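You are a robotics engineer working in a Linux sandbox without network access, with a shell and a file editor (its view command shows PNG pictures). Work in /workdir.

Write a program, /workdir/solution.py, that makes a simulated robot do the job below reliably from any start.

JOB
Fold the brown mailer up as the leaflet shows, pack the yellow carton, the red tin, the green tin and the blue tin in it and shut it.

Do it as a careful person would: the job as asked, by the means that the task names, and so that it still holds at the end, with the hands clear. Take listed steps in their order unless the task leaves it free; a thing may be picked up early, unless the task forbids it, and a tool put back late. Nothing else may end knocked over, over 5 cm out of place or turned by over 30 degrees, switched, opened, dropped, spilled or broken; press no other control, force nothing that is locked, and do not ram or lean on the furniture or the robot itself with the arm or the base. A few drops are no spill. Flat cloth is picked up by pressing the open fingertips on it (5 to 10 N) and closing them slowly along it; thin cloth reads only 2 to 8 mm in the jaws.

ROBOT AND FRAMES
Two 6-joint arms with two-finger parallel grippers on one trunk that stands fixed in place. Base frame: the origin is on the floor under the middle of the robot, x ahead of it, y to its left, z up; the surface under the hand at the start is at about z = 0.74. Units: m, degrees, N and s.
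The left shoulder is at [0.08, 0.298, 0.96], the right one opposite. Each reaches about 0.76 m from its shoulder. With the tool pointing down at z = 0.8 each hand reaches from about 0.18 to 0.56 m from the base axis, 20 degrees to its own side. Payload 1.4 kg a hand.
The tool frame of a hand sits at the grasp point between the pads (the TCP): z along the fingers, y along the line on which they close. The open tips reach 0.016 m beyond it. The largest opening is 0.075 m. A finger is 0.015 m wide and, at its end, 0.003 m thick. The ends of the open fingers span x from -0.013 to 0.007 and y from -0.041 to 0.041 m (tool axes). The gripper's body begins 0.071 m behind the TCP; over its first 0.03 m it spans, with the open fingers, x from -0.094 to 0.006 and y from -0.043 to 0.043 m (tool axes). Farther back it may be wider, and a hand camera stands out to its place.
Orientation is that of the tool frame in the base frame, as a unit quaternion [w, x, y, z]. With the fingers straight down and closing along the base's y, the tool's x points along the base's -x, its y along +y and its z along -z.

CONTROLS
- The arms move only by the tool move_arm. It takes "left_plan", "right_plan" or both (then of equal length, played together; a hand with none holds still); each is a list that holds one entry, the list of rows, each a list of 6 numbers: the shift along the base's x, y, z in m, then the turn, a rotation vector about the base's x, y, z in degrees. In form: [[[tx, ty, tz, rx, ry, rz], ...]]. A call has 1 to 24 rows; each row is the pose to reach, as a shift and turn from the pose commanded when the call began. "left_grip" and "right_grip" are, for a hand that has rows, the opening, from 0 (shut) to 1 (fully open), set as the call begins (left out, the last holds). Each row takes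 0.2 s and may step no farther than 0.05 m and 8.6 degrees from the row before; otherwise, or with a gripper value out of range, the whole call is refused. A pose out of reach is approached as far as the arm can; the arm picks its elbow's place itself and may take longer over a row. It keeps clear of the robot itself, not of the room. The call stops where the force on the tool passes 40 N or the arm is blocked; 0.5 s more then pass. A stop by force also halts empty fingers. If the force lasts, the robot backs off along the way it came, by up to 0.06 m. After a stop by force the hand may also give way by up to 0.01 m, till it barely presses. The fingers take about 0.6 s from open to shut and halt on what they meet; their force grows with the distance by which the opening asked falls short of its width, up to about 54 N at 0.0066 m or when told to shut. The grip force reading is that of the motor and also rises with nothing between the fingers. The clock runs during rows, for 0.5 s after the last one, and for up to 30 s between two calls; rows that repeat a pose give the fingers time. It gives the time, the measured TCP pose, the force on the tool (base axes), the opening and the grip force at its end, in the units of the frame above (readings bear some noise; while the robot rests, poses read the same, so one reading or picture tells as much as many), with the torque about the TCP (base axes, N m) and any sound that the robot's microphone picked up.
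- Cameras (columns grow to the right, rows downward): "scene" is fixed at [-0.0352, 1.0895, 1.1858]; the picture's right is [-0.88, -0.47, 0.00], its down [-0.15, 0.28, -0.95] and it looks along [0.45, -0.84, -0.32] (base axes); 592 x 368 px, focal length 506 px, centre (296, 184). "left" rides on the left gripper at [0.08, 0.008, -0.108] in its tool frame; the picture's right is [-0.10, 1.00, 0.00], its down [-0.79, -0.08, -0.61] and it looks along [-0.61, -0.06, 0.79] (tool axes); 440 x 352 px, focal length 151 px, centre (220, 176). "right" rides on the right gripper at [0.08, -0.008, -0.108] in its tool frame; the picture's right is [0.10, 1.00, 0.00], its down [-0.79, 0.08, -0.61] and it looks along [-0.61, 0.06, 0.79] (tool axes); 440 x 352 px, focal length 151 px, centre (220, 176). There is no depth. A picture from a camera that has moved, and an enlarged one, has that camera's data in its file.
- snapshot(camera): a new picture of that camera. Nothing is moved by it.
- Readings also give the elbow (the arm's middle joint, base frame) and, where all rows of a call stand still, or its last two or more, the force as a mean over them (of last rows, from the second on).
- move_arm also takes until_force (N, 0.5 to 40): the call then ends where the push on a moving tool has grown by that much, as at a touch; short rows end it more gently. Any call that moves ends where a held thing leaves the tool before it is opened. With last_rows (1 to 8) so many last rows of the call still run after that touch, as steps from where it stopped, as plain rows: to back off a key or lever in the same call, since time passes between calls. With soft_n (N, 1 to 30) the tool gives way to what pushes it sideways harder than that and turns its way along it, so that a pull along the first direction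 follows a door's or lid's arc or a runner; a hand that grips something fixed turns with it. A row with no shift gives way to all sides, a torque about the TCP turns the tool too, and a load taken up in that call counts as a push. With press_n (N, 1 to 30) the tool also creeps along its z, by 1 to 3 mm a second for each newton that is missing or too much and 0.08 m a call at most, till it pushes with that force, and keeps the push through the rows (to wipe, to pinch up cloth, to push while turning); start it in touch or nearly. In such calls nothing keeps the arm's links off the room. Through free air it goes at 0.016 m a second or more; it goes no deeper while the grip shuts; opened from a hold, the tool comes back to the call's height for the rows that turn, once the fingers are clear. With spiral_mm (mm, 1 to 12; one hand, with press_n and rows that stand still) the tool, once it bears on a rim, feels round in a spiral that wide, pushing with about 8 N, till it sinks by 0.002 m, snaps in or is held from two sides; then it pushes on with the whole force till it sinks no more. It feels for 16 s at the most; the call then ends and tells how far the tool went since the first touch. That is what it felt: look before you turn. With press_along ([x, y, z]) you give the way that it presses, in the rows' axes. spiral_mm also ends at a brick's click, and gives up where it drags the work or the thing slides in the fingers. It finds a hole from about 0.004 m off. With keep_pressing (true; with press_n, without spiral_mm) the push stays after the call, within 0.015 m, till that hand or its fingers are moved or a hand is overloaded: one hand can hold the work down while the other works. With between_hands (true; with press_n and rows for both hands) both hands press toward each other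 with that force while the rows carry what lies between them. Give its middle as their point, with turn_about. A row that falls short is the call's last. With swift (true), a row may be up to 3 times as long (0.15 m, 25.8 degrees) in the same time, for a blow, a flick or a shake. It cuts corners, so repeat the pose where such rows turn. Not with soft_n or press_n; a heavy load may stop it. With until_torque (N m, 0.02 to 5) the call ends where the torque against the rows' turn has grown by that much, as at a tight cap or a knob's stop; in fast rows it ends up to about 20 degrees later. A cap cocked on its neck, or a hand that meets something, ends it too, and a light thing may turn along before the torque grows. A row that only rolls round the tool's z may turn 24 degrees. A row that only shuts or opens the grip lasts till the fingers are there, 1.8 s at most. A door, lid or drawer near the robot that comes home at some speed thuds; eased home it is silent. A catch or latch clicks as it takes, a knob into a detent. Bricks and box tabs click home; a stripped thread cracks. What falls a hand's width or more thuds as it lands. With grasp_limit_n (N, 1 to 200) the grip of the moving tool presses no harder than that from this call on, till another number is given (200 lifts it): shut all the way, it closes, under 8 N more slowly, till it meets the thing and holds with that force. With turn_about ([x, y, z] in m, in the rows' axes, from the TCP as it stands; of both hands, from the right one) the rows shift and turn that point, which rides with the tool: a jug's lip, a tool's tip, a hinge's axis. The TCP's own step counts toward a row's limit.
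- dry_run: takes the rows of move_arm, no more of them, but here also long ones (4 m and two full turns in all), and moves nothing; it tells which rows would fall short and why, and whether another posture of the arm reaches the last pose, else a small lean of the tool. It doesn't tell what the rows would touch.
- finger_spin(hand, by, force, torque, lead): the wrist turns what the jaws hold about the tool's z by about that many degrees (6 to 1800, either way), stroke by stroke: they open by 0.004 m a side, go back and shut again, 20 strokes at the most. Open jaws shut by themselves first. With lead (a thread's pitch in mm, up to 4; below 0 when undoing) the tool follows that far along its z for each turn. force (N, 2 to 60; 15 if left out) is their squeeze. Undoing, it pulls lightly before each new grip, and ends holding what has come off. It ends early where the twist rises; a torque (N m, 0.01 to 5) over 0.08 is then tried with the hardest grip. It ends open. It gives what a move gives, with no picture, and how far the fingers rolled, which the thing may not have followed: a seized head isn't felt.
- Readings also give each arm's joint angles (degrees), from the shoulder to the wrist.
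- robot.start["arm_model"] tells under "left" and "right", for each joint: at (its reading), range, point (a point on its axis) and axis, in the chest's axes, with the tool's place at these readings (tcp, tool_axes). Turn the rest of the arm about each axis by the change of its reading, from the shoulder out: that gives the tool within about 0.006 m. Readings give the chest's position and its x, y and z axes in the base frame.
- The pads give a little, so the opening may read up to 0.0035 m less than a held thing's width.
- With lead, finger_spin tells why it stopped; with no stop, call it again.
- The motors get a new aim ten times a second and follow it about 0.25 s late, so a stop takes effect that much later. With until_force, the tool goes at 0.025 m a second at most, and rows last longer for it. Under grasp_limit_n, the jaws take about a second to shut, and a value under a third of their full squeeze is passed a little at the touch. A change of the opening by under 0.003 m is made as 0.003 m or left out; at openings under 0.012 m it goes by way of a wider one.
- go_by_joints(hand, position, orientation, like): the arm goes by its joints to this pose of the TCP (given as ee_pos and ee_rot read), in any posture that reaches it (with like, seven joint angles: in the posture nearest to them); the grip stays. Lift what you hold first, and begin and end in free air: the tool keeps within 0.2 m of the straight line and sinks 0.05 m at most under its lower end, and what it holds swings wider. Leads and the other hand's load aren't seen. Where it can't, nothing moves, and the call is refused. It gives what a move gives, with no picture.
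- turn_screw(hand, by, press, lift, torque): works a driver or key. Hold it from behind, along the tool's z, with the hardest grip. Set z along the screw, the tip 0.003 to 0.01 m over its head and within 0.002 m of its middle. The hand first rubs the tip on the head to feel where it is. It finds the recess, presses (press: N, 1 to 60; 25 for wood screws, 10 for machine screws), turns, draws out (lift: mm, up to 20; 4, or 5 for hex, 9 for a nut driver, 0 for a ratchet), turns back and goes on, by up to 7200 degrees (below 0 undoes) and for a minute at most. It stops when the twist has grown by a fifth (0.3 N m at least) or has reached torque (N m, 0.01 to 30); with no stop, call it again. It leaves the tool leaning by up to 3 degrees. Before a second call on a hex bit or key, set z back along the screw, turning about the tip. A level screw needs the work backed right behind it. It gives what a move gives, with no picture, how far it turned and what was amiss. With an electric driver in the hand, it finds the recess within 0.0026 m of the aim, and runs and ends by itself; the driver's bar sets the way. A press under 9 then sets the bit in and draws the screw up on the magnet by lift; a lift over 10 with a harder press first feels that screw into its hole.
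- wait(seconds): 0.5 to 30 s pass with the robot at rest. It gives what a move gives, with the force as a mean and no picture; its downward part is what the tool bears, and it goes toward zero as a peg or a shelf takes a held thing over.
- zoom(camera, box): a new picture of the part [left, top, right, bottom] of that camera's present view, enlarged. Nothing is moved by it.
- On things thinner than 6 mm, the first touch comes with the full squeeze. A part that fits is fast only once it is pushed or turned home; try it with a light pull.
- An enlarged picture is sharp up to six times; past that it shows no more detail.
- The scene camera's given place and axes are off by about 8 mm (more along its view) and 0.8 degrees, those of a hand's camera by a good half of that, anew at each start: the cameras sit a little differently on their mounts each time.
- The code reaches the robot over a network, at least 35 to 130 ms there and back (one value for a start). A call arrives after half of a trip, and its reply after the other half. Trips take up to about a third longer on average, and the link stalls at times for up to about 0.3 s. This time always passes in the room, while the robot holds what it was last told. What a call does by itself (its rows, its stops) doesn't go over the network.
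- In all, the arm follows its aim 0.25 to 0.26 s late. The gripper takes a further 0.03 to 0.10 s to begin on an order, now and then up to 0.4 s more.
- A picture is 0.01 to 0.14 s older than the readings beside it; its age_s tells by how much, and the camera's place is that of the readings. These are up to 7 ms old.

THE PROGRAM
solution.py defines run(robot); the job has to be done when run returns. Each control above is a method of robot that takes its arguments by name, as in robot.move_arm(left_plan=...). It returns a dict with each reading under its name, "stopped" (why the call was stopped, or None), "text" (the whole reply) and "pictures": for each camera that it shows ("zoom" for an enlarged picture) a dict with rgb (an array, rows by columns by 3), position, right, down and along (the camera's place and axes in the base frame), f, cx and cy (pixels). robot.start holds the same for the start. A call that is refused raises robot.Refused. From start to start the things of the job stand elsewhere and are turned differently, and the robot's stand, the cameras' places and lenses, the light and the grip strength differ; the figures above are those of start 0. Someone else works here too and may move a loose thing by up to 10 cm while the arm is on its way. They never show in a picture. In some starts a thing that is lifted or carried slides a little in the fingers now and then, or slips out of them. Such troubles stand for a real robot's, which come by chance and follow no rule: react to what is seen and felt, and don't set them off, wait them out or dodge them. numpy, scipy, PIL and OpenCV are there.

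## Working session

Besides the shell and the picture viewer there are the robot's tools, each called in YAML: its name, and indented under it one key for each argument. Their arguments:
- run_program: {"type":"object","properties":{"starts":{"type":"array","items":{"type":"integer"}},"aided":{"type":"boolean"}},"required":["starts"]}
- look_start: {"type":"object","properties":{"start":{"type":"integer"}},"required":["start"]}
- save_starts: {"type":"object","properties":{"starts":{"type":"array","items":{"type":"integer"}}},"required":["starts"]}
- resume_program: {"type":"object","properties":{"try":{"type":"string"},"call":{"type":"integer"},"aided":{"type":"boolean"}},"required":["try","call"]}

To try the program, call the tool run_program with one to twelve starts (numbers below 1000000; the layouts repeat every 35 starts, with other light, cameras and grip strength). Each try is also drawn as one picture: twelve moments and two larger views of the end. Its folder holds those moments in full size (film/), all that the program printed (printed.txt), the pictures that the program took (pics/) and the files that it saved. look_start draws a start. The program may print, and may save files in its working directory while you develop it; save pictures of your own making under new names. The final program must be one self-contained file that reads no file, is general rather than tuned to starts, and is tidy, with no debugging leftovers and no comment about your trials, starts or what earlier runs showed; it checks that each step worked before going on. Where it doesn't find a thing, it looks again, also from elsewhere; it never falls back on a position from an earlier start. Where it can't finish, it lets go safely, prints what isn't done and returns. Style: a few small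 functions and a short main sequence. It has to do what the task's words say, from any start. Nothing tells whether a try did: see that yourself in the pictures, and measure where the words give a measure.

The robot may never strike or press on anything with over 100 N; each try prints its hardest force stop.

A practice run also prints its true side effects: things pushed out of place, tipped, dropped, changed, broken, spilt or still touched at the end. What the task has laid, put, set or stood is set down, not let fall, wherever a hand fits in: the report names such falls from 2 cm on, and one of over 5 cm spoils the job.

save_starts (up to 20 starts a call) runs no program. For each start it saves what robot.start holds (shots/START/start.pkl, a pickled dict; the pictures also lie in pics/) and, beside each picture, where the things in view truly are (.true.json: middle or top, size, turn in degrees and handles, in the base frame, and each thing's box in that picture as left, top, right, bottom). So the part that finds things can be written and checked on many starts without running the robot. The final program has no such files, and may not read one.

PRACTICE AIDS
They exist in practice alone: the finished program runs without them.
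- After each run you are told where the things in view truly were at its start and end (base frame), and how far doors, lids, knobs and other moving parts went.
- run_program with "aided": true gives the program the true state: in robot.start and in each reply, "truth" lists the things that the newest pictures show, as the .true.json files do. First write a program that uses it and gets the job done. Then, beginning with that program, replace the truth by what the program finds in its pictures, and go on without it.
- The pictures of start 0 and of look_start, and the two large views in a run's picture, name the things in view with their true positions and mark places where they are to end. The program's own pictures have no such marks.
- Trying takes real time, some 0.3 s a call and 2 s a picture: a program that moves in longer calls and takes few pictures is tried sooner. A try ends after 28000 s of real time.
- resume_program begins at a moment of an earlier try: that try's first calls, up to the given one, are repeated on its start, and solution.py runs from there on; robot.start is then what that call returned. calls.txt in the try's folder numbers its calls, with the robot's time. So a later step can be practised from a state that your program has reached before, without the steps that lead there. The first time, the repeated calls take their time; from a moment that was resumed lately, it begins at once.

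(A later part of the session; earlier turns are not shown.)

```bash
cd /workdir && cat src/30_vision.py src/60_calibrate.py dev/harness.py
```

```text
# ---------------------------------------------------------------- seeing the mailer

def stated_pose(picture):
    R = Rotation.from_matrix(np.array([picture['right'], picture['down'], picture['along']]).T).as_matrix()
    return pose(picture['position'], R)


class View:
    """A picture, the best guess of its camera's pose, and the doubt of that guess (mm, degrees)."""

    def __init__(self, picture, camera=None, doubt=(15, 4)):
        self.guess = self.camera = stated_pose(picture) if camera is None else camera
        self.doubt = np.repeat(doubt, 3)
        self.f, self.centre = picture['f'], np.array([picture['cx'], picture['cy']]) - 0.5
        self.rgb = cv2.GaussianBlur(picture['rgb'].astype(np.float32), (0, 0), 0.7)
        red, _, blue = np.moveaxis(self.rgb, -1, 0)
        self.warmth = (red - blue) / (red + blue + 10)
        self.tone = red - 0.5 * blue

    def project(self, points):
        local = apply(inv(self.camera), points)
        return self.f * local[..., :2] / np.maximum(local[..., 2:], 1e-3) + self.centre

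    def rays(self, pixels):
        flat = (np.asarray(pixels, float) - self.centre) / self.f
        return np.concatenate([flat, np.ones_like(flat[..., :1])], -1) @ self.camera[:3, :3].T

    def on_level(self, pixels, height):
        rays = self.rays(pixels)
        return self.camera[:3, 3] + rays * (height - self.camera[2, 3]) / np.minimum(rays[..., 2:], -1e-3)

    @staticmethod
    def sample(image, pixels, outside=np.nan):
        return map_coordinates(image, [pixels[..., 1], pixels[..., 0]], order=1, cval=outside)


def outline_in(view, mailer):
    """The mailer's edge points that stand against the background in this view, with their normals in the picture."""
    frames, eye = np.array(list(mailer.frames.values()))[EDGE_PANEL], view.camera[:3, 3]
    points = (frames[:, :3, :3] @ EDGE_POINT[..., None])[..., 0] + frames[:, :3, 3]
    out, face = (frames[:, :3, :3] @ EDGE_NORMAL[..., None])[..., 0], frames[:, :3, 2]
    across = unit(np.cross(np.cross(out, face), points - eye))
    across *= np.sign(dot(across, out))[:, None]
    points = points + CARD / 2 * np.where(EDGE_CREASE[:, None], across, face * np.sign(dot(face, eye - points))[:, None])
    pixels = view.project(points)
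    good = (apply(inv(view.camera), points)[:, 2] > 0.03) & np.isfinite(view.sample(view.tone, pixels))
    good[good] = np.isinf(mailer.hits(eye, (points + 0.002 * across)[good]).min(1))
    good[good] = np.isfinite(mailer.hits(eye, (points - 0.004 * across)[good]).min(1))
    along = unit(view.project(points + 0.001 * np.cross(out, face)) - pixels)
    normals = along[:, ::-1] * [1, -1]
    normals *= np.sign(dot(normals, view.project(points + 0.001 * across) - pixels))[:, None]
    return points[good], normals[good], EDGE_PANEL[good]


def edge_misses(view, points, normals, reach):
    """How far along its normal the edge of the card lies from each point (pixels; not a number where none shows)."""
    steps = np.linspace(-reach, reach, 61)
    line = view.project(points)[:, None] + steps[:, None] * normals[:, None]

    def read(image, shift):
        return view.sample(image, line + shift * normals[:, None])

    card_ends = (read(view.warmth, -3) > 0.1) & (read(view.warmth, 4) < -0.06)
    drop = np.nan_to_num(np.where(card_ends, read(view.tone, -1) - read(view.tone, 1), 0))
    best = (drop * (1 - 0.3 * (steps / reach) ** 2)).argmax(1)
    return np.where((drop.max(1) > 10) & (best > 0) & (best < 60), steps[best], np.nan)


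def edge_rows(view, mailer, reach):
    """Misses of the outline, and how they change with the mailer's place, its creases and the camera's pose."""
    points, normals, panels = outline_in(view, mailer)
    misses = edge_misses(view, points, normals, reach)
    points, normals, panels, misses = (a[np.isfinite(misses)] for a in (points, normals, panels, misses))
    local = apply(inv(view.camera), points)
    pull = np.c_[normals, -dot(normals, local[:, :2]) / local[:, 2]] * view.f / local[:, 2:] @ view.camera[:3, :3].T

    def turning(centre, axis):
        return np.radians(dot(pull, np.cross(axis, points - centre)))

    columns = [pull[:, 0] / 1000, pull[:, 1] / 1000, turning(mailer.place[:3, 3], Z)]
    columns += [turning(mailer.point(name, 0, 0), mailer.way(name, PANELS[name].axis)) * CARRIES[panels, i]
                for i, name in enumerate(HINGES)]
    camera = np.c_[-pull / 1000, np.array([-turning(view.camera[:3, 3], axis) for axis in (X, Y, Z)]).T]
    return misses, np.array(columns).T, camera


def fit_mailer(views, guess, loose=None, slide=(5, 2), reaches=(16, 16, 10, 10, 6, 4, 3, 3)):
    """Fit the mailer and the cameras to the edges in the views.

    loose gives the doubt of crease angles (degrees), slide that of the place (mm, degrees).
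    Returns the mailer, with the doubt that is left and the number of edge points that agree.
    """
    doubt = np.r_[slide[0], slide[0], slide[1], [(loose or {}).get(name, 0.01) for name in HINGES],
                  np.ravel([view.doubt for view in views])]
    own, x, mailer = 3 + len(HINGES), np.zeros(len(doubt)), guess
    for reach in reaches:
        firmness, push, agree = np.diag(doubt ** -2.0), -x / doubt ** 2, 0
        for i, view in enumerate(views):
            misses, shape, camera = edge_rows(view, mailer, reach)
            rows = np.zeros((len(misses), len(x)))
            rows[:, :own], rows[:, own + 6 * i:own + 6 * i + 6] = shape, camera
            scatter, step = max(reach / 4, 0.6), np.zeros(len(x))
            for _ in range(4):
                weights = 0.3 / (scatter ** 2 + (misses - rows @ step) ** 2)
                step = np.linalg.solve(np.diag(doubt ** -2.0) + rows.T * weights @ rows, rows.T @ (weights * misses))
            firmness, push = firmness + rows.T * weights @ rows, push + rows.T @ (weights * misses)
            agree += (np.abs(misses) < 1).sum()
        x += np.linalg.solve(firmness, push)
        mailer = Mailer(shifted(guess.place, np.r_[x[:2] / 1000, 0, 0, 0, x[2]]),
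                        {name: guess.angles[name] + change for name, change in zip(HINGES, x[3:])})
        for view, change in zip(views, x[own:].reshape(-1, 6)):
            view.camera = shifted(view.guess, np.r_[change[:3] / 1000, change[3:]])
    left = np.sqrt(np.diag(np.linalg.inv(firmness)))
    mailer.doubt, mailer.agree = dict(zip(['x', 'y', 'yaw'] + HINGES, left)), agree
    return mailer


CELL = 0.005
GRID = np.stack(np.meshgrid(np.arange(-0.3, 1.3, CELL), np.arange(-0.9, 1.0, CELL), TABLE, indexing='ij'), -1)[:, :, 0]


def around(reach):
    span = np.arange(-reach, reach + 1) * CELL
    return np.stack(np.meshgrid(span, span, 0, indexing='ij'), -1)[:, :, 0]


def match_shape(evidence, shape, yaws):
    """The place on the table at which a shape best matches a map of it, and the share that matches."""
    half, found = len(shape) // 2, (-np.inf,)
    for yaw in yaws:
        turned = cv2.warpAffine(shape.astype(np.float32), cv2.getRotationMatrix2D((half, half), float(yaw), 1), shape.shape)
        _, score, _, (j, i) = cv2.minMaxLoc(cv2.matchTemplate(evidence.astype(np.float32), turned, cv2.TM_CCORR))
        found = max(found, (score, *GRID[i + half, j + half, :2], yaw))
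    return on_table(*found[1:]), found[0] / np.abs(shape).sum()


def find_blank(views, yaws=np.arange(-180, 180, 4)):
    """Rough place of the flat blank: the best match of its shape with brown on blue in the views."""
    warmths = [view.sample(view.warmth, view.project(GRID), 0) for view in views]
    beyond = np.min([panel.beyond(around(68)) for panel in PANELS.values()], 0)
    place, share = match_shape(sum((warmth > 0.14) * 1.0 - (warmth < -0.1) for warmth in warmths),
                               np.where(beyond < 0.001, 1, np.where(beyond < 0.04, -1, 0)), yaws)
    return Mailer(place), share


# ---------------------------------------------------------------- seeing the leaflet and the goods

LEAFLET_WIDTH, LEAFLET_HEIGHT, LEAFLET_LEAN = 0.425, 0.27, 0.13
GOODS = {'yellow carton': (0.075, 0.04, 0.022), 'red tin': (0.048, 0.048, 0.02),
         'green tin': (0.048, 0.048, 0.02), 'blue tin': (0.048, 0.048, 0.02)}
COMPASS = np.array([(cosd(a), sind(a)) for a in range(0, 360, 15)])


def find_leaflet(view):
    """The pose of the leaflet's lower right corner, from where its white foot meets the blue table."""
    pixels = view.project(GRID)
    warmth, light = view.sample(view.warmth, pixels, np.nan), view.sample(view.rgb[..., 0], pixels, 0)
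    table = (warmth < -0.07) & (light > 20)
    paper = (np.abs(warmth - 0.03) < 0.1) & (light > 1.5 * np.median(light[table]))
    x, y, _ = np.moveaxis(around(60), -1, 0)
    strip = (np.abs(x) < 0.018) & (np.abs(y) < LEAFLET_WIDTH / 2 + 0.05)
    shape = strip * np.where((x > 0) & (np.abs(y) < LEAFLET_WIDTH / 2), 1.0, -1.0) * np.where(y < -0.16, 3, 1)
    place, _ = match_shape((paper * 1.0 - table) * (GRID[..., 0] < 0.8) * (GRID[..., 1] > 0), shape, np.arange(-50, 51, 2))
    return place @ pose(-LEAFLET_WIDTH / 2 * Y)


class Item:
    """One of the goods, with the pose of the middle of its foot."""

    def __init__(self, name, place):
        self.name, self.place, self.size, self.round = name, place, np.array(GOODS[name]), 'tin' in name

    def coloured(self):
        """Corners of the coloured part: all of the carton, or the lid of a tin."""
        rim = COMPASS if self.round else [(1, 1), (1, -1), (-1, -1), (-1, 1)]
        return np.array([(x / 2, y / 2, z) for x, y in rim for z in (0.6 * self.round, 0.97)]) * self.size

    def distance(self, points):
        local = apply(inv(self.place), points)
        beyond = np.abs(local - self.size * Z / 2) - self.size / 2
        if self.round:
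            beyond[..., 0] = beyond[..., 1] = (np.hypot(local[..., 0], local[..., 1]) - self.size[0] / 2) / 2 ** 0.5
        return np.linalg.norm(np.maximum(beyond, 0), axis=-1)


def colour_mask(view, name):
    red, green, blue = np.moveaxis(np.log(view.rgb + 8), -1, 0)
    red, blue = red - green, blue - green
    return {'yellow': (blue < -0.62) & (red < 0.35), 'red': (red > 0.48) & (blue > -0.35),
            'green': (red < -0.33) & (blue < -0.05), 'blue': (blue > 0.35) & (red < -0.1)}[name.split()[0]]


def find_item(view, name, height=TABLE):
    """The item that best fits a patch of its colour in the view, and how well (m); None where there is no such patch."""
    mask = colour_mask(view, name)
    count, labels = cv2.connectedComponents(cv2.dilate(mask.astype(np.uint8), np.ones((9, 9))))
    sizes = np.bincount(labels[mask], minlength=count)
    corners, fits = Item(name, np.eye(4)).coloured(), []
    for label in [label for label in np.argsort(-sizes)[:2] if sizes[label] >= 12]:
        pixels = np.argwhere(mask & (labels == label))[:, ::-1]
        extent, start = (pixels @ COMPASS.T).max(0) + 0.4, view.on_level(pixels.mean(0), height + 0.015)
        scale = apply(inv(view.camera), start)[2] / view.f

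        def place(x):
            return pose([start[0] + x[0] / 1000, start[1] + x[1] / 1000, height], rot(Z, x[2]))

        def misses(x):
            return np.r_[((view.project(apply(place(x), corners)) @ COMPASS.T).max(0) - extent) * scale * 1000, x[2] * 1e-4]

        for yaw in (0,) if 'tin' in name else (0, 45, 90, 135):
            fit = least_squares(misses, [0, 0, yaw], loss='soft_l1', f_scale=1.5, max_nfev=20)
            fits.append((np.abs(fit.fun).mean() / 1000 + scale / 2, Item(name, place(fit.x))))
    return min(fits, key=lambda fit: fit[0])[::-1] if fits else (None, np.inf)


# ---------------------------------------------------------------- learning where the hands truly are

FINGERTIP = np.array([0.005, 0.0394, 0.0155])
ERROR_SIZES = np.array([2, 2, 2, 3, 3, 3, 8, 8, 8, 1, 1, 1, 8, 8, 8, 0.5, 0.5, 0.5])


def calibration_postures(cell, arm, count):
    """Postures, as unlike each other as may be, from which the hand's camera sees much of the flat blank."""
    draw = cell.random.uniform
    tools = np.array([cell.mailer.place @ pose([draw(-0.08, 0.15), draw(-0.08, 0.18) * arm.side, draw(0.1, 0.19)],
                                               rot(Y, draw(-30, 25)) @ rot(X, draw(-45, 15) * arm.side)
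                                               @ rot(Z, draw(-100, 100)) @ DOWN) for _ in range(1500)])
    joints = arm.joints_for(tools)
    local = inv(tools @ arm.eye) @ cell.mailer.place @ np.c_[EDGE_POINT[~EDGE_CREASE], np.ones((~EDGE_CREASE).sum())].T
    seen = ((np.abs(local[:, 0]) < 1.3 * local[:, 2]) & (local[:, 1] > -local[:, 2]) & (local[:, 1] < 0)).mean(1)
    joints = joints[(joint_room(joints) > 8) & (joints[:, 2] > 40) & (seen > 0.4)][:200]
    joints = joints[cell.gaps(arm, joints) > 0.05]
    chosen = [joints[np.linalg.norm(joints - arm.q, axis=1).argmin()]]
    while len(chosen) < count:
        chosen.append(joints[np.linalg.norm((joints[:, None] - chosen) * [2, 1, 1, 1, 1.5, 0.6], axis=2).min(1).argmax()])
    ordered = [chosen.pop(0)]
    while chosen:
        ordered.append(chosen.pop(int(np.abs(np.array(chosen) - ordered[-1]).max(1).argmin())))
    return ordered


def fit_arms(cell, sightings):
    """Fit both arms' errors and the blank's place to sightings (arm, joints, camera pose on the blank)."""
    arms, guess = list(cell.arms.values()), cell.mailer.place

    def place(x):
        return shifted(guess, np.r_[x[:2] / 1000, 0, 0, 0, x[2]])

    def misses(x):
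        errors = dict(zip(arms, x[3:].reshape(2, -1)))
        rows = [offset(arm.tool_at(q, errors[arm]), place(x) @ camera @ inv(arm.eye)) * np.repeat([1000, 7], 3)
                for arm, q, camera in sightings]
        return np.r_[np.ravel(rows), x[:3] / 30, x[3:] / np.tile(ERROR_SIZES, 2)]

    fit = least_squares(misses, np.r_[0, 0, 0, arms[0].errors, arms[1].errors], loss='soft_l1', f_scale=2, max_nfev=12)
    for arm, errors in zip(arms, fit.x[3:].reshape(2, -1)):
        arm.errors = errors
    cell.mailer = Mailer(place(fit.x))
    return np.median(np.abs(fit.fun[:6 * len(sightings)]))


def fingertip_in(view, expected):
    """The pixel of the dark fingertip that points up in the picture near the expected pixel."""
    grey = view.rgb.mean(2)
    finger = (np.abs(view.warmth) < 0.1) & (grey < 130)
    _, labels, stats, _ = cv2.connectedComponentsWithStats(cv2.morphologyEx(finger.astype(np.uint8), cv2.MORPH_OPEN, np.ones((3, 3))))
    bottom = labels[-2][labels[-2] > 0]
    if not len(bottom):
        return None
    rows, columns = np.nonzero(labels == np.bincount(bottom).argmax())
    top, middle = rows.min(), int(columns[rows <= rows.min() + 4].mean())
    if np.hypot(middle - expected[0], top - expected[1]) > 100 or top < 12 or not 20 < middle < grey.shape[1] - 20:
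        return None
    patch = grey[top - 10:top + 12, middle - 16:middle + 17]
    bright, dark = np.median(patch[:5]), np.median(patch[-5:, 14:19])
    if bright < dark + 40:
        return None
    cover = np.clip((bright - patch) / (bright - dark) * 1.6 - 0.3, 0, 1)
    depth = cover.sum(0).max()
    end = cover[len(cover) - int(depth):][:6].sum(0)
    return np.array([middle - 16 + end @ np.arange(len(end)) / end.sum(), top + 11.5 - depth])


def find_fingertips(cell, arm):
    """Correct the camera's place on the hand by where it sees the open fingertips against the card."""
    tips, found = FINGERTIP * [[1, 1, 1], [1, -1, 1]], []
    for tip in tips:
        local = apply(inv(arm.mount), tip)
        u, v = 151 * local[:2] / local[2] + [220, 176]
        view = cell.view(arm, [u - 40, v - 32, u + 40, v + 32])
        view.camera = arm.mount
        pixel = fingertip_in(view, view.project(tip))
        if pixel is None:
            return False
        found.append(unit(view.rays(pixel)))
    aside = [np.eye(3) - np.outer(ray, ray) for ray in found]
    arm.eye = pose(np.linalg.solve(sum(aside), sum(a @ tip for a, tip in zip(aside, tips))), arm.mount[:3, :3])
    return True


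def tips_over_card(cell, arm):
    for tip in FINGERTIP * [[1, 1, 1], [1, -1, 1]]:
        around = apply(arm.tool, tip + 0.012 * np.array([X, -X, Y, -Y]))
        if np.isinf(cell.mailer.hits(arm.camera[:3, 3], around).min(1)).any():
            return False
    return True


def calibrate(cell):
    """Look at the flat blank from many postures, and so learn the errors of both arms and of the scene camera."""
    sightings = []
    for arm in cell.arms.values():
        cell.park(cell.other(arm))
        tips_found = False
        for q in calibration_postures(cell, arm, 9):
            cell.travel(arm, arm.tool_at(q), FULL_GAP)
            view = cell.view(arm, doubt=(15, 4))
            rough = find_blank([view], angle(*cell.mailer.place[[1, 0], 0]) + np.arange(-10, 11, 2))[0]
            if fit_mailer([view], rough, slide=(0.01, 0.01)).agree > 100:
                sightings.append((arm, arm.q, inv(rough.place) @ view.camera))
                scatter = fit_arms(cell, sightings)
            if not tips_found and tips_over_card(cell, arm):
                tips_found = find_fingertips(cell, arm)
        print(arm.name, tips_found, len(sightings), scatter, arm.errors, (arm.eye - arm.mount)[:3, 3] * 1000)
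    fit_mailer([cell.scene], cell.mailer, slide=(0.01, 0.01), reaches=(25, 25, 16, 8, 8, 6, 4, 3, 3))
    cell.sightings = sightings


import pickle, time, traceback, os
np.set_printoptions(precision=1, suppress=True, linewidth=200)
LOG = []
TRUE_NAMES = {'front wall': 'front', 'back wall': 'back', 'lid': 'lid'}
for _s in SIDE:
    TRUE_NAMES.update({_s + ' front ear': _s + ' front ear', _s + ' back ear': _s + ' back ear', _s + ' lid wing': _s + ' wing',
                       _s + ' outer wall': _s + ' outer', _s + ' wall top': _s + ' top', _s + ' inner wall': _s + ' inner'})
def short(n): return ''.join(w[0] for w in n.split()).upper() if ' ' in n else n
def true_angles(truth):
    return {TRUE_NAMES.get(t['name'][13:], 'tuck'): t['now'] for t in truth or [] if 'now' in t}
def xyyaw(T): return np.array([T[0, 3] * 1000, T[1, 3] * 1000, angle(T[1, 0], T[0, 0])])
def fmt(a, least=1.5): return ' '.join(f'{short(k)}={v:.0f}' for k, v in a.items() if abs(v) > least)
class Spy:
    def __init__(self, robot):
        self._r, self.start, self.Refused, self.n, self.cell, self.truth = robot, robot.start, robot.Refused, 0, None, None
    def __getattr__(self, name):
        def call(**kw):
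            r = getattr(self._r, name)(**kw); self.n += 1
            if r.get('pictures'): self.truth = r.get('truth')
            c = self.cell
            for line in r['text'].split('\n'):
                if any(w in line for w in ('click', 'thud', 'crack', 'sound', 'heard')): print('   SOUND', self.n, line)
            e = dict(n=self.n, name=name, kw=kw, r=dict(r))
            if c is not None and r.get('pictures') and c.mailer is not None:
                e['tools'] = {h: a.tool for h, a in c.arms.items()}; e['cams'] = {h: a.camera for h, a in c.arms.items()}; e['cams']['scene'] = c.scene.camera
                e['mailer'] = (c.mailer.place, dict(c.mailer.angles)); e['q'] = {h: a.q for h, a in c.arms.items()}
            LOG.append(e)
            return r
        return call
def state_of(cell):
    return dict(arms={h: dict(a.__dict__) for h, a in cell.arms.items()}, n=cell.robot.n, mailer=(cell.mailer.place, cell.mailer.angles),
                scene=dict(cell.scene.__dict__), items={k: dict(v.__dict__) for k, v in cell.items.items()},
                rest={k: v for k, v in cell.__dict__.items() if k not in ('robot', 'arms', 'scene', 'mailer', 'items', 'sightings')})
def mark(cell, name):
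    pickle.dump(state_of(cell), open(f'state_{name}.pkl', 'wb')); print(f'== {name}: call {cell.robot.n}')
def restore(spy, path):
    s = pickle.load(open(path, 'rb')); cell = Cell.__new__(Cell); cell.__dict__.update(s['rest']); cell.robot = spy; spy.n = s['n']
    def make(cls, d):
        o = cls.__new__(cls); o.__dict__.update(d); return o
    cell.arms = {h: make(Arm, d) for h, d in s['arms'].items()}; cell.scene = make(View, s['scene']); cell.mailer = Mailer(*s['mailer'])
    cell.items = {k: make(Item, d) for k, d in s['items'].items()}; spy.cell = cell
    for a in cell.arms.values():
        if not hasattr(a,'goal'): a.slacken()
    return cell
def scene_zoom(cell, p=None, width=0.42):
    s = cell.scene; p = cell.mailer.place[:3, 3] + [0, 0, 0.04] if p is None else p
    u, v = s.project(p); w = s.f * width / apply(inv(s.camera), p)[2] / 2; h = w * 368 / 592
    u = np.clip(u, w, 592 - w); v = np.clip(v, h, 368 - h)
    return View(cell.robot.zoom(camera='scene', box=[int(u - w), int(v - h), int(u + w), int(v + h)])['pictures']['zoom'], s.camera, (0.3, 0.03))
def true_place(truth):
    m = [t for t in truth or [] if t['name'] == 'brown mailer']
    return (np.array([m[0]['centre'][0] * 1000, m[0]['centre'][1] * 1000, (m[0]['yaw'] + 270) % 360 - 180, m[0]['centre'][2] * 1000, m[0]['tilt']])) if m else None
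def peek(cell, tag, p=None, width=0.42):
    v = scene_zoom(cell, p, width); t = cell.robot.truth
    print(f'[{cell.robot.n}] {tag}: {true_place(t)} {fmt(true_angles(t))}')
    return v
def run(robot):
    spy = Spy(robot)
    try:
        experiment(spy)
    except Exception:
        print(traceback.format_exc(limit=-3))
    finally:
        pickle.dump(LOG, open('log.pkl', 'wb'))
def pick(cell, arm, paths, gap=0):
    """paths: dict name -> list of tool poses; choose by room."""
    best=None
    other=cell.other(arm)
    for k,p in paths.items():
        q=arm.joints_for(np.array(p)); b=arm.balls(q,gap)
        s=min(joint_room(q).min()/400, cell.fixed_gaps(b).min(), ball_gaps(coarse(b),coarse(other.balls(other.q))).min(),0.04)
        if best is None or s>best[0]+1e-4: best=(s,k,p)
    print('   pick',arm.name,best[1],f'{best[0]*1000:.0f}')
    return best[2]
def at(p,R,tip=TIP): return pose(np.asarray(p)-R@tip,R)
def up(T,d): return pose([0,0,d])@T
def patched(spy):
    cell = restore(spy,'/workdir/runs/008_start14/state_cal.pkl')
    for a in cell.arms.values(): a.eye=pose([0.0026,0,-0.0029])@a.eye
    return cell
def true_mailer(cell):
    p=true_place(cell.robot.truth)
    return p
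def tang(cell,name,c=None,w=0.2):
    scene_zoom(cell,c,w); return true_angles(cell.robot.truth).get(name)
def resync(cell,bias=np.array([-4,-1,-0.5])):
    p=true_place(cell.robot.truth)[:3]+bias; cell.mailer=Mailer(on_table(p[0]/1000,p[1]/1000,p[2]),cell.mailer.angles)
def sync(cell,p=None):
    scene_zoom(cell,p); cell.mailer=cell.mailer.folded(true_angles(cell.robot.truth)); resync(cell)
def pinch_pose(shape,name,along,radius,slant,sign):
    out,axis=shape.way(name,PANELS[name].out),shape.way(name,PANELS[name].axis)
    z=-out*cosd(slant)+axis*sind(slant); y=sign*shape.way(name,Z)
    R=np.stack([np.cross(y,z),y,z],-1)
    return pose(shape.point(name,along,radius)-R@TIP,R)
def true_items(cell):
    v=cell.robot.snapshot(camera='scene')
    for t in v['truth']:
        if t['name'] in GOODS: cell.items[t['name']]=Item(t['name'],on_table(t['centre'][0]-0.004,t['centre'][1]-0.001,t['yaw']))
def spots(us,vs,c=100): return {(u,v):abs(u-us[0])*c+abs(v-vs[0])*c for u in us for v in vs}
def vlook(cell,loose=None,slide=(15,5),scene=True,tag='look'):
    views=[cell.view(a) for a in cell.arms.values()]+([scene_zoom(cell,width=0.6)] if scene else [])
    M=fit_mailer(views,cell.mailer,loose,slide); t=cell.robot.truth
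    print(f'[{cell.robot.n}] {tag}: seen {xyyaw(M.place)} {fmt(M.angles)} agree {M.agree} | true {true_place(t)} {fmt(true_angles(t))}')
    cell.mailer=M
def tsync(cell):
    cell.mailer=cell.mailer.folded(true_angles(cell.robot.truth))
def tips(cell,arm):
    T=inv(cell.mailer.place)@arm.tool
    return np.array([apply(T,TIP+s*arm.gap/2*Y)*1000 for s in (1,-1)]).ravel()
def all_true(cell):
    """Angles from all newest pictures."""
    t={}
    for e in LOG[-6:]:
        if e['r'].get('pictures'): t.update(true_angles(e['r'].get('truth')))
    return t
def tlook(cell,guess={},scene=True):
    cell.mailer=cell.mailer.folded(guess)
    vlook(cell,{k:4 for k,v in cell.mailer.angles.items() if abs(v)>3},scene=scene)
    t=all_true(cell); print('      all true:',fmt(t)); cell.mailer=cell.mailer.folded({k:v for k,v in t.items()})
def note(cell,arm,tag):
    print('  ',tips(cell,arm),arm.force,cell.other(arm).force,f'{arm.gap*1000:.1f}'); peek(cell,tag,apply(cell.mailer.place,[0,arm.side*0.08,0.05]),0.3)
def show(cell,s,h): print(f'{s.score:.1f} {h.score:.1f}',s.tools[0][:3,2],s.tools[-1][:3,2],h.tools[0][:3,2],apply(inv(cell.mailer.place),apply(h.tools[0],TIP))*1000,h.gaps[0])
_play=Cell.play
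def play_traced(self,postures,grip=None,**o):
    import sys
    why=_play(self,postures,grip,**o); f=sys._getframe(1); names=[]
    while f and len(names)<7:
        if f.f_code.co_name not in ('follow','follow_both','play_traced','play','<lambda>','<genexpr>','<listcomp>'): names.append(f.f_code.co_name)
        f=f.f_back
    with open('trace.txt','a') as t:
        for a in postures:
            tip=apply(inv(self.mailer.place),a.tip)*1000 if self.mailer else a.tip
            t.write(f'{self.robot.n} {a.name[0]} n{len(postures[a])} tip{tip} miss{offset(a.aim,a.tool)[:3]*1000} F{a.force} gap {a.gap*1000:.1f} lead{a.lead} {"<".join(names[:3])} {why or ""}\n')
    return why
Cell.play=play_traced
```

```bash
cd /workdir && for f in e8 e6 e10 e11 e12 e13 e14 e15; do echo "#### $f"; cat dev/$f.py; done; cat dev/sheet.py
```

```text
#### e8
def experiment(spy):
    t0=time.time()
    cell=Cell(spy); spy.cell=cell
    views=[cell.scene]+[View(spy.start['pictures'][h]) for h in SIDE]
    cell.mailer,share=find_blank(views); cell.leaflet=find_leaflet(cell.scene)
    calibrate(cell)
    vlook(cell)
    mark(cell,'cal'); print('real',time.time()-t0, time.time()%1000)
#### e6
def experiment(spy):
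    cell = patched(spy)
    for a in cell.arms.values(): a.load=np.zeros((0,4))
    cell.leaflet=find_leaflet(cell.scene); print(xyyaw(cell.leaflet))
    true_items(cell); print({k:xyyaw(v.place) for k,v in cell.items.items()})
    for a in cell.arms.values(): cell.park(a)
    for name,(x,y) in (('yellow carton',(0.42,-0.6)),('blue tin',(0.30,-0.6)),('green tin',(0.42,0.45))):
        move_item(cell,cell.items[name],[(0,on_table(x,y,a)) for a in range(0,360,30)])
    true_items(cell); print({k:xyyaw(v.place) for k,v in cell.items.items()})
    for a in cell.arms.values(): cell.park(a)
    mark(cell,'cleared')
    drag(cell,on_table(0.40,-0.06,-38)); peek(cell,'dragged')
    for a in cell.arms.values(): cell.park(a)
    M=fit_mailer([cell.view(a) for a in cell.arms.values()],cell.mailer,slide=(15,5)); print(xyyaw(M.place),M.agree); cell.mailer=M
    mark(cell,'dragged')
#### e10
def experiment(spy):
    cell = restore(spy,'/workdir/runs/040_start14/state_rightears.pkl')
    arm=cell.arms['left']
    s,h=with_hold(cell,side_wall_ways(cell,arm),spots((0,-0.02,0.02),(-0.03*arm.side,-0.06*arm.side)),'side')
    cell.park(arm); hold_down(cell,h); print(h.arm.force,tips(cell,h.arm))
    p=apply(cell.mailer.place,[0,0.1,0.06])
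    def st(tag): print('  ',tips(cell,arm),arm.force,f'{arm.gap*1000:.1f}'); peek(cell,tag,p,0.25)
    approach(cell,arm,s.tools[0]); cell.follow(arm,s.tools[:2],pace=0.006)
    for i,(t,g) in enumerate(zip(s.tools[2:],s.gaps[2:])):
        why=cell.follow(arm,[t],grip=g,pace=0.008,grasp_limit_n=15); cell.make_up(arm,[1,1,i<6,1,1,1],0.5)
        if i>4: st('wrap')
        if i==6: mark(cell,'astride')
    mark(cell,'wrapped')
    cell.follow(arm,[t],grip=0,rest=5,grasp_limit_n=15); st('squeezed')
    cell.follow(arm,[moved(t,-0.004*Z)],rest=2); st('down')
    cell.follow(arm,[moved(t,-0.004*Z)],rest=4,grip=0,grasp_limit_n=30); st('hard')
    mark(cell,'hard')
    cell.follow(arm,[t],grip=0.02,rest=3,grasp_limit_n=200); st('eased')
#### e11
def go(cell,arm,tools,most=1,look=False):
    for t in tools:
        why=cell.shove(arm,[t],most); print('  ',arm.force,cell.other(arm).force,offset(arm.tool,t)[:3]*1000,why)
        if look: peek(cell,'step')
def show(cell,s,h): print(f'{s.score:.1f} {h.score:.1f}',s.tools[0][:3,2],h.tools[0][:3,2],apply(inv(cell.mailer.place),apply(h.tools[0],TIP))*1000,h.gaps[0])
def experiment(spy):
    cell = restore(spy,'/workdir/runs/048_start14/state_pried.pkl')
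    arm=cell.arms['left']
    s,h=with_hold(cell,front_wall_ways(cell,arm),spots((0.04,0.055),(0,-0.04,0.04)),'front'); show(cell,s,h)
    cell.park(arm); hold_down(cell,h,24); print(h.arm.force,tips(cell,h.arm))
    approach(cell,arm,s.tools[0]); cell.follow(arm,s.tools[:2],pace=0.006); cell.shove(arm,s.tools[2:-2]); go(cell,arm,s.tools[[-2,-1,-1]],1.3,True)
    cell.robot.wait(seconds=10); peek(cell,'end'); arm.slacken()
    cell.follow(arm,s.tools[-2:-7:-1]); let_go(cell,arm,-0.06*arm.tool[:3,2]); let_go(cell,h.arm,-0.08*h.arm.tool[:3,2])
    tlook(cell,{'front':87,'left front ear':-12,'right front ear':-12})
    mark(cell,'front')
    arm=cell.arms['right']
    s,h=with_hold(cell,lid_lift_ways(cell,arm),spots((0,-0.015),(0.03,0.06,0)),'lid'); show(cell,s,h)
    cell.park(arm); hold_down(cell,h); print(h.arm.force,tips(cell,h.arm))
    approach(cell,arm,s.tools[0]); cell.follow(arm,s.tools[:3],pace=0.006); cell.shove(arm,s.tools[3:],0.5); cell.robot.wait(seconds=5); peek(cell,'lifted')
    arm.slacken(); cell.follow(arm,s.tools[[5,4]]); let_go(cell,arm,-0.08*arm.tool[:3,2]); let_go(cell,h.arm,0.08*Z)
    tlook(cell,{'back':50,'right wing':25})
    mark(cell,'lifted')
    s,h=with_hold(cell,back_wall_ways(cell,arm),spots((0,0.02,-0.02),(0.19,0.205)),'back'); show(cell,s,h)
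    hold_down(cell,h,24); print(h.arm.force,tips(cell,h.arm))
    approach(cell,arm,s.tools[0],way=-s.tools[0][:3,2]); cell.follow(arm,s.tools[:2],pace=0.006); cell.shove(arm,s.tools[2:-2]); go(cell,arm,s.tools[[-2,-1,-1]],1.3,True)
    cell.robot.wait(seconds=10); peek(cell,'end'); arm.slacken()
    cell.follow(arm,s.tools[-2:-7:-1]); let_go(cell,arm,-0.08*arm.tool[:3,2]); let_go(cell,h.arm,0.08*Z)
    tlook(cell,{'back':88,'left back ear':-15,'right back ear':-15})
    mark(cell,'back')
    goal=on_table(0.395,-0.06,0)
    for i in range(3):
        if np.max(np.divide(distance(cell.mailer.place,goal),(0.012,3)))<1: break
        drag(cell,goal); vlook(cell,{'back':2,'front':2,'lid':2},slide=(20,8))
    mark(cell,'pose2')
    for side in SIDE:
        pry_up(cell,side+' inner',0.0643,{0:0,-0.008:1})
        tlook(cell,{side+' inner':16})
    mark(cell,'inners')
    arm=cell.arms['right']
    s,h=with_hold(cell,flap_ways(cell,arm,'right wing',(0.218,-0.127),-24),spots((0,-0.02,0.02),(0.06,0.03)),'wing'); show(cell,s,h)
    cell.park(arm); hold_down(cell,h); turn_flap(cell,s); let_go(cell,h.arm,0.08*Z); tlook(cell,{'right wing':-8})
    mark(cell,'wing')
#### e12
def go(cell,arm,tools,most=1,look=False):
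    for t in tools:
        why=cell.shove(arm,[t],most); print('  ',arm.force,cell.other(arm).force,offset(arm.tool,t)[:3]*1000,why)
        if look: peek(cell,'step')
def show(cell,s,h): print(f'{s.score:.1f} {h.score:.1f}',s.tools[0][:3,2],h.tools[0][:3,2],apply(inv(cell.mailer.place),apply(h.tools[0],TIP))*1000,h.gaps[0])
def experiment(spy):
    cell = restore(spy,'/workdir/runs/051_start14/state_back.pkl')
    arm=cell.arms['right']
    s,h=with_hold(cell,flap_ways(cell,arm,'right wing',(0.205,-0.127),-24),spots((0,-0.02,0.02),(0.06,0.03,0.15)),'wing'); show(cell,s,h)
    cell.park(arm); hold_down(cell,h); turn_flap(cell,s); let_go(cell,h.arm,0.08*Z); tlook(cell,{'right wing':-8})
    mark(cell,'wing')
    goal=on_table(0.39,-0.06,0)
    for i in range(3):
        if np.max(np.divide(distance(cell.mailer.place,goal),(0.012,3)))<1: break
        drag(cell,goal); vlook(cell,{'back':2,'front':2,'lid':2},slide=(20,8))
    mark(cell,'pose2')
    for side in SIDE:
        pry_up(cell,side+' inner',0.0643,{0:0,-0.008:1})
        tlook(cell,{side+' inner':16})
    mark(cell,'inners')
    for side in SIDE:
        arm=cell.arms[side]
        ss=[best(ear_ways(cell,arm,e),'ear') for e in ('front','back')]
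        h=best(hold_ways(cell,cell.other(arm),ss,spots((0,-0.02,0.02),(0,-0.03*arm.side,-0.06*arm.side))),'hold')
        print([s.score for s in ss],h.score,h.tools[0][:3,2],apply(inv(cell.mailer.place),apply(h.tools[0],TIP))*1000)
        cell.park(arm); hold_down(cell,h); print(h.arm.force,tips(cell,h.arm))
        for e in ('front','back'):
            s=best(ear_ways(cell,arm,e),'ear'); print(s.tools[0][:3,2],s.tools[-1][:3,2])
            sweep(cell,s,2,8,0.5,way=-s.tools[0][:3,2])
            cell.follow(arm,s.tools[-2:-6:-1]); let_go(cell,arm,-0.05*arm.tool[:3,2]); peek(cell,'released')
            tlook(cell,{f'{side} {e} ear':85},scene=False)
        let_go(cell,h.arm,-0.08*h.arm.tool[:3,2])
        mark(cell,side+'ears')
#### e13
def show(cell,s,h): print(f'{s.score:.1f} {h.score:.1f}',s.tools[0][:3,2],s.tools[-1][:3,2],h.tools[0][:3,2],apply(inv(cell.mailer.place),apply(h.tools[0],TIP))*1000,h.gaps[0])
def experiment(spy):
    cell = restore(spy,'/workdir/runs/052_start14/state_rightears.pkl')
    arm=cell.arms['left']
    ups=[best(upright_ways(cell,arm,e),'upright') for e in ('back','front')]
    real=cell.mailer; cell.mailer=real.folded({'front':88,'back':88})
    s=best(side_wall_ways(cell,arm),'side')
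    h=best(hold_ways(cell,cell.other(arm),ups+[s],spots((0,-0.02,0.02),(-0.03*arm.side,-0.06*arm.side))),'hold'); show(cell,s,h)
    cell.mailer=real
    cell.park(arm); hold_down(cell,h); print(h.arm.force,tips(cell,h.arm))
    for e,u in zip(('back','front'),ups):
        approach(cell,arm,u.tools[0]); cell.follow(arm,u.tools[1:],pace=0.003,rest=2); peek(cell,'pushed')
        cell.follow(arm,u.tools[:1],pace=0.004); let_go(cell,arm,-0.03*arm.tool[:3,2]); cell.mailer=cell.mailer.folded({e:88}); peek(cell,'left')
    mark(cell,'upright')
    p=apply(cell.mailer.place,[0,0.1,0.06])
    def st(tag): print('  ',tips(cell,arm),arm.force,f'{arm.gap*1000:.1f}'); peek(cell,tag,p,0.25)
    approach(cell,arm,s.tools[0]); cell.follow(arm,s.tools[:2],pace=0.006)
    for i,(t,g) in enumerate(zip(s.tools[2:],s.gaps[2:])):
        why=cell.follow(arm,[t],grip=g,pace=0.008,grasp_limit_n=15); cell.make_up(arm,[1,1,i<6,1,1,1],0.5)
        if i>3: st('wrap')
        if i==6: mark(cell,'astride')
    mark(cell,'wrapped')
    cell.follow(arm,[t],grip=0,rest=5,grasp_limit_n=15); st('squeezed')
    cell.follow(arm,[moved(t,-0.004*Z)],rest=2); st('down')
    cell.follow(arm,[moved(t,-0.004*Z)],rest=4,grip=0,grasp_limit_n=30); st('hard')
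    mark(cell,'hard')
    cell.follow(arm,[t],grip=0.02,rest=3,grasp_limit_n=200); st('eased')
#### e14
def experiment(spy):
    cell = restore(spy,'/workdir/runs/064_start14/state_left.pkl')
    arm=cell.arms['right']; other=cell.arms['left']
    let_go(cell,arm,-0.09*arm.tool[:3,2]); let_go(cell,other,0.04*Z)
    cell.mailer=cell.mailer.folded({'left outer':90,'left top':90,'left inner':90})
    cell.park(arm); tlook(cell)
    hold_wall(cell,other); note(cell,other,'held'); tlook(cell); mark(cell,'held')
    s=best(side_raise_ways(cell,arm),'raise'); print(s.score)
    raise_side(cell,s); tlook(cell,{'right outer':52,'right top':52,'right inner':24}); mark(cell,'raised')
    s=best(side_roll_ways(cell,arm),'roll'); print(s.score,s.gaps*1000)
    print(roll_side(cell,s))
    cell.mailer=side_shape(cell.mailer,'right',90,90,90)
    s=best(ridge_ways(cell,arm),'ridge'); approach(cell,arm,s.tools[0]); print(press_down(cell,arm,s.tools[0],24)); note(cell,arm,'pressed')
    let_go(cell,arm); free_wall(cell,other); tlook(cell)
    mark(cell,'sides')
#### e15
def experiment(spy):
    cell = restore(spy,'/workdir/runs/066_start14/state_sides.pkl')
    cell.mailer=cell.mailer.folded({f'{s} {p}':90 for s in SIDE for p in ('outer','top','inner','front ear','back ear')})
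    for name,(u,v) in PACKED.items():
        move_item(cell,name,[(0,cell.mailer.place@pose([u,v,CARD]))])
        vlook(cell,{'lid':3,'back':1},slide=(5,2))
        print({t['name']:np.round(apply(inv(on_table(*true_place(spy.truth)[:2]/1000,true_place(spy.truth)[2])),t['centre'])*1000) for e in LOG[-3:] for t in e['r']['truth'] if t['name'] in GOODS})
    mark(cell,'packed')
import sys,glob,os
from PIL import Image,ImageDraw
def sheet(files,cols=3,w=592,out='/tmp/a.png'):
    ims=[Image.open(f).convert('RGB') for f in files]
    ims=[i.resize((w,int(i.height*w/i.width)),Image.LANCZOS) for i in ims]
    rows=[ims[i:i+cols] for i in range(0,len(ims),cols)]
    W=Image.new('RGB',(w*cols,sum(max(i.height for i in r) for r in rows)))
    y=0;k=0;d=ImageDraw.Draw(W)
    for r in rows:
        for j,i in enumerate(r):
            W.paste(i,(j*w,y)); d.text((j*w+3,y+3),os.path.basename(files[k])[:-4],fill=(255,255,0)); k+=1
        y+=max(i.height for i in r)
    W.save(out); print(W.size,len(files))
if __name__=='__main__':
    run=sorted(glob.glob('/workdir/runs/*'))[-1] if sys.argv[1]=='last' else glob.glob('/workdir/runs/'+sys.argv[1]+'*')[0]
    fs=[f for f in sorted(glob.glob(run+'/pics/*.png'),key=lambda f:int(os.path.basename(f).split('_')[0])) if not os.path.basename(f).startswith('000')]
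    sl=slice(*[int(p) if p else None for p in sys.argv[2].split(':')]) if len(sys.argv)>2 else slice(None)
    sheet(fs[sl],int(sys.argv[3]) if len(sys.argv)>3 else 3,int(sys.argv[4]) if len(sys.argv)>4 else 592)
```

```bash
cd /workdir && ls runs/068_start14 runs/068_start14/film | head -50; ls start0 start0/pics; cat runs/068_start14/printed.txt | head -40
```

```text
runs/068_start14:
calls.txt
film
film.png
log.pkl
pics
printed.txt
solution.py
state_packed.pkl
trace.txt

runs/068_start14/film:
00_1168s.png
01_1168s.png
02_1229s.png
03_1229s.png
04_1229s.png
05_1229s.png
06_1296s.png
07_1296s.png
08_1296s.png
09_1296s.png
10_1340s.png
11_1340s.png
start0:
pics

start0/pics:
000_left.json
000_left.png
000_right.json
000_right.png
000_scene.json
000_scene.png
  seen yellow carton right 12.0 8.5 [ 423. -599.    0.] [ 425.9 -599.3   -1.5]
  gap 0.0392 [  -1.3   -4.6    0.6 -426.1  585.5 -370. ]
resync right (np.float64(0.008368468577880938), np.float64(1.8716436102850087))
  lower True [0.  0.  2.5]
  put 0.005796482103595556
[791] look: seen [381.5 -62.1  -3.4] front=88 back=88 LFE=90 LBE=90 LO=90 LT=90 LI=90 RFE=90 RBE=90 RW=-2 RO=90 RT=90 RI=90 agree 781 | true [385. -61.  -3. 741.   0.] RW=-2 RT=85 front=89 RI=94 back=89 RO=90 LT=89
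{'yellow carton': array([ -1., -55.,  14.]), 'red tin': array([-94., 416.,  10.]), 'green tin': array([ 10., 510.,  10.]), 'blue tin': array([ -52., -545.,   10.])}
  seen red tin left 12.0 8.5 [309. 358. 120.] [309.1 361.    0.9]
  gap 0.0472 [  -0.3   -1.9   -0.7   33.5 -170.6 -301.3]
  lower True [-2.4  4.   1.3]
  put 0.006038390370297025
[816] look: seen [381.6 -62.4  -3.3] front=88 back=88 LFE=90 LBE=90 LO=90 LT=90 LI=90 RFE=90 RBE=90 RW=-2 RO=90 RT=90 RI=90 agree 858 | true [385. -61.  -3. 741.   0.] LT=89 LI=90 LO=90 front=89 back=89 RW=-2 RT=85
{'yellow carton': array([ -1., -55.,  14.]), 'red tin': array([-20.,  49.,  13.]), 'green tin': array([ 10., 510.,  10.]), 'blue tin': array([ -52., -545.,   10.])}
  seen green tin left 12.0 8.596472558855744 [418. 447.  90.] [418.9 449.4   4.3]
  gap 0.0473 [ -0.8   1.4  -0.3 252.2  35.5 -15.6]
  lower True [-1.6 -0.2  2.1]
  put 0.005733890913181548
[840] look: seen [381.  -62.4  -3.2] front=88 back=87 lid=2 LFE=90 LBE=90 LO=90 LT=90 LI=90 RFE=90 RBE=90 RW=-2 RO=90 RT=90 RI=90 agree 608 | true [385. -61.  -3. 741.   0.] back=89 LT=89 LI=90 LO=90 front=89 RT=85 RI=94
{'yellow carton': array([ -1., -55.,  14.]), 'red tin': array([-20.,  49.,  13.]), 'green tin': array([30., 31., 13.]), 'blue tin': array([ -52., -545.,   10.])}
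  seen blue tin right 12.0 5.875344322636596 [ 300. -600.   30.] [ 298.1 -603.1    0.6]
  gap 0.0473 [   1.7   -3.3   -0.  -568.  -406.7  198.2]
  lower True [-1.2  0.1  2. ]
  put 0.0029652309441442564
[865] look: seen [381.5 -62.1  -3.8] front=88 back=87 lid=2 LFE=90 LBE=90 LO=90 LT=90 LI=90 RFE=90 RBE=90 RW=-2 RO=90 RT=90 RI=90 agree 551 | true [385. -60.  -3. 741.   0.] back=89 LT=89 front=89 LI=90 LO=90 RT=85 RI=94 RO=90
{'yellow carton': array([ -0., -56.,  14.]), 'red tin': array([-19.,  49.,  13.]), 'green tin': array([30., 30., 13.]), 'blue tin': array([-13., -10.,  13.])}
== packed: call 865
```

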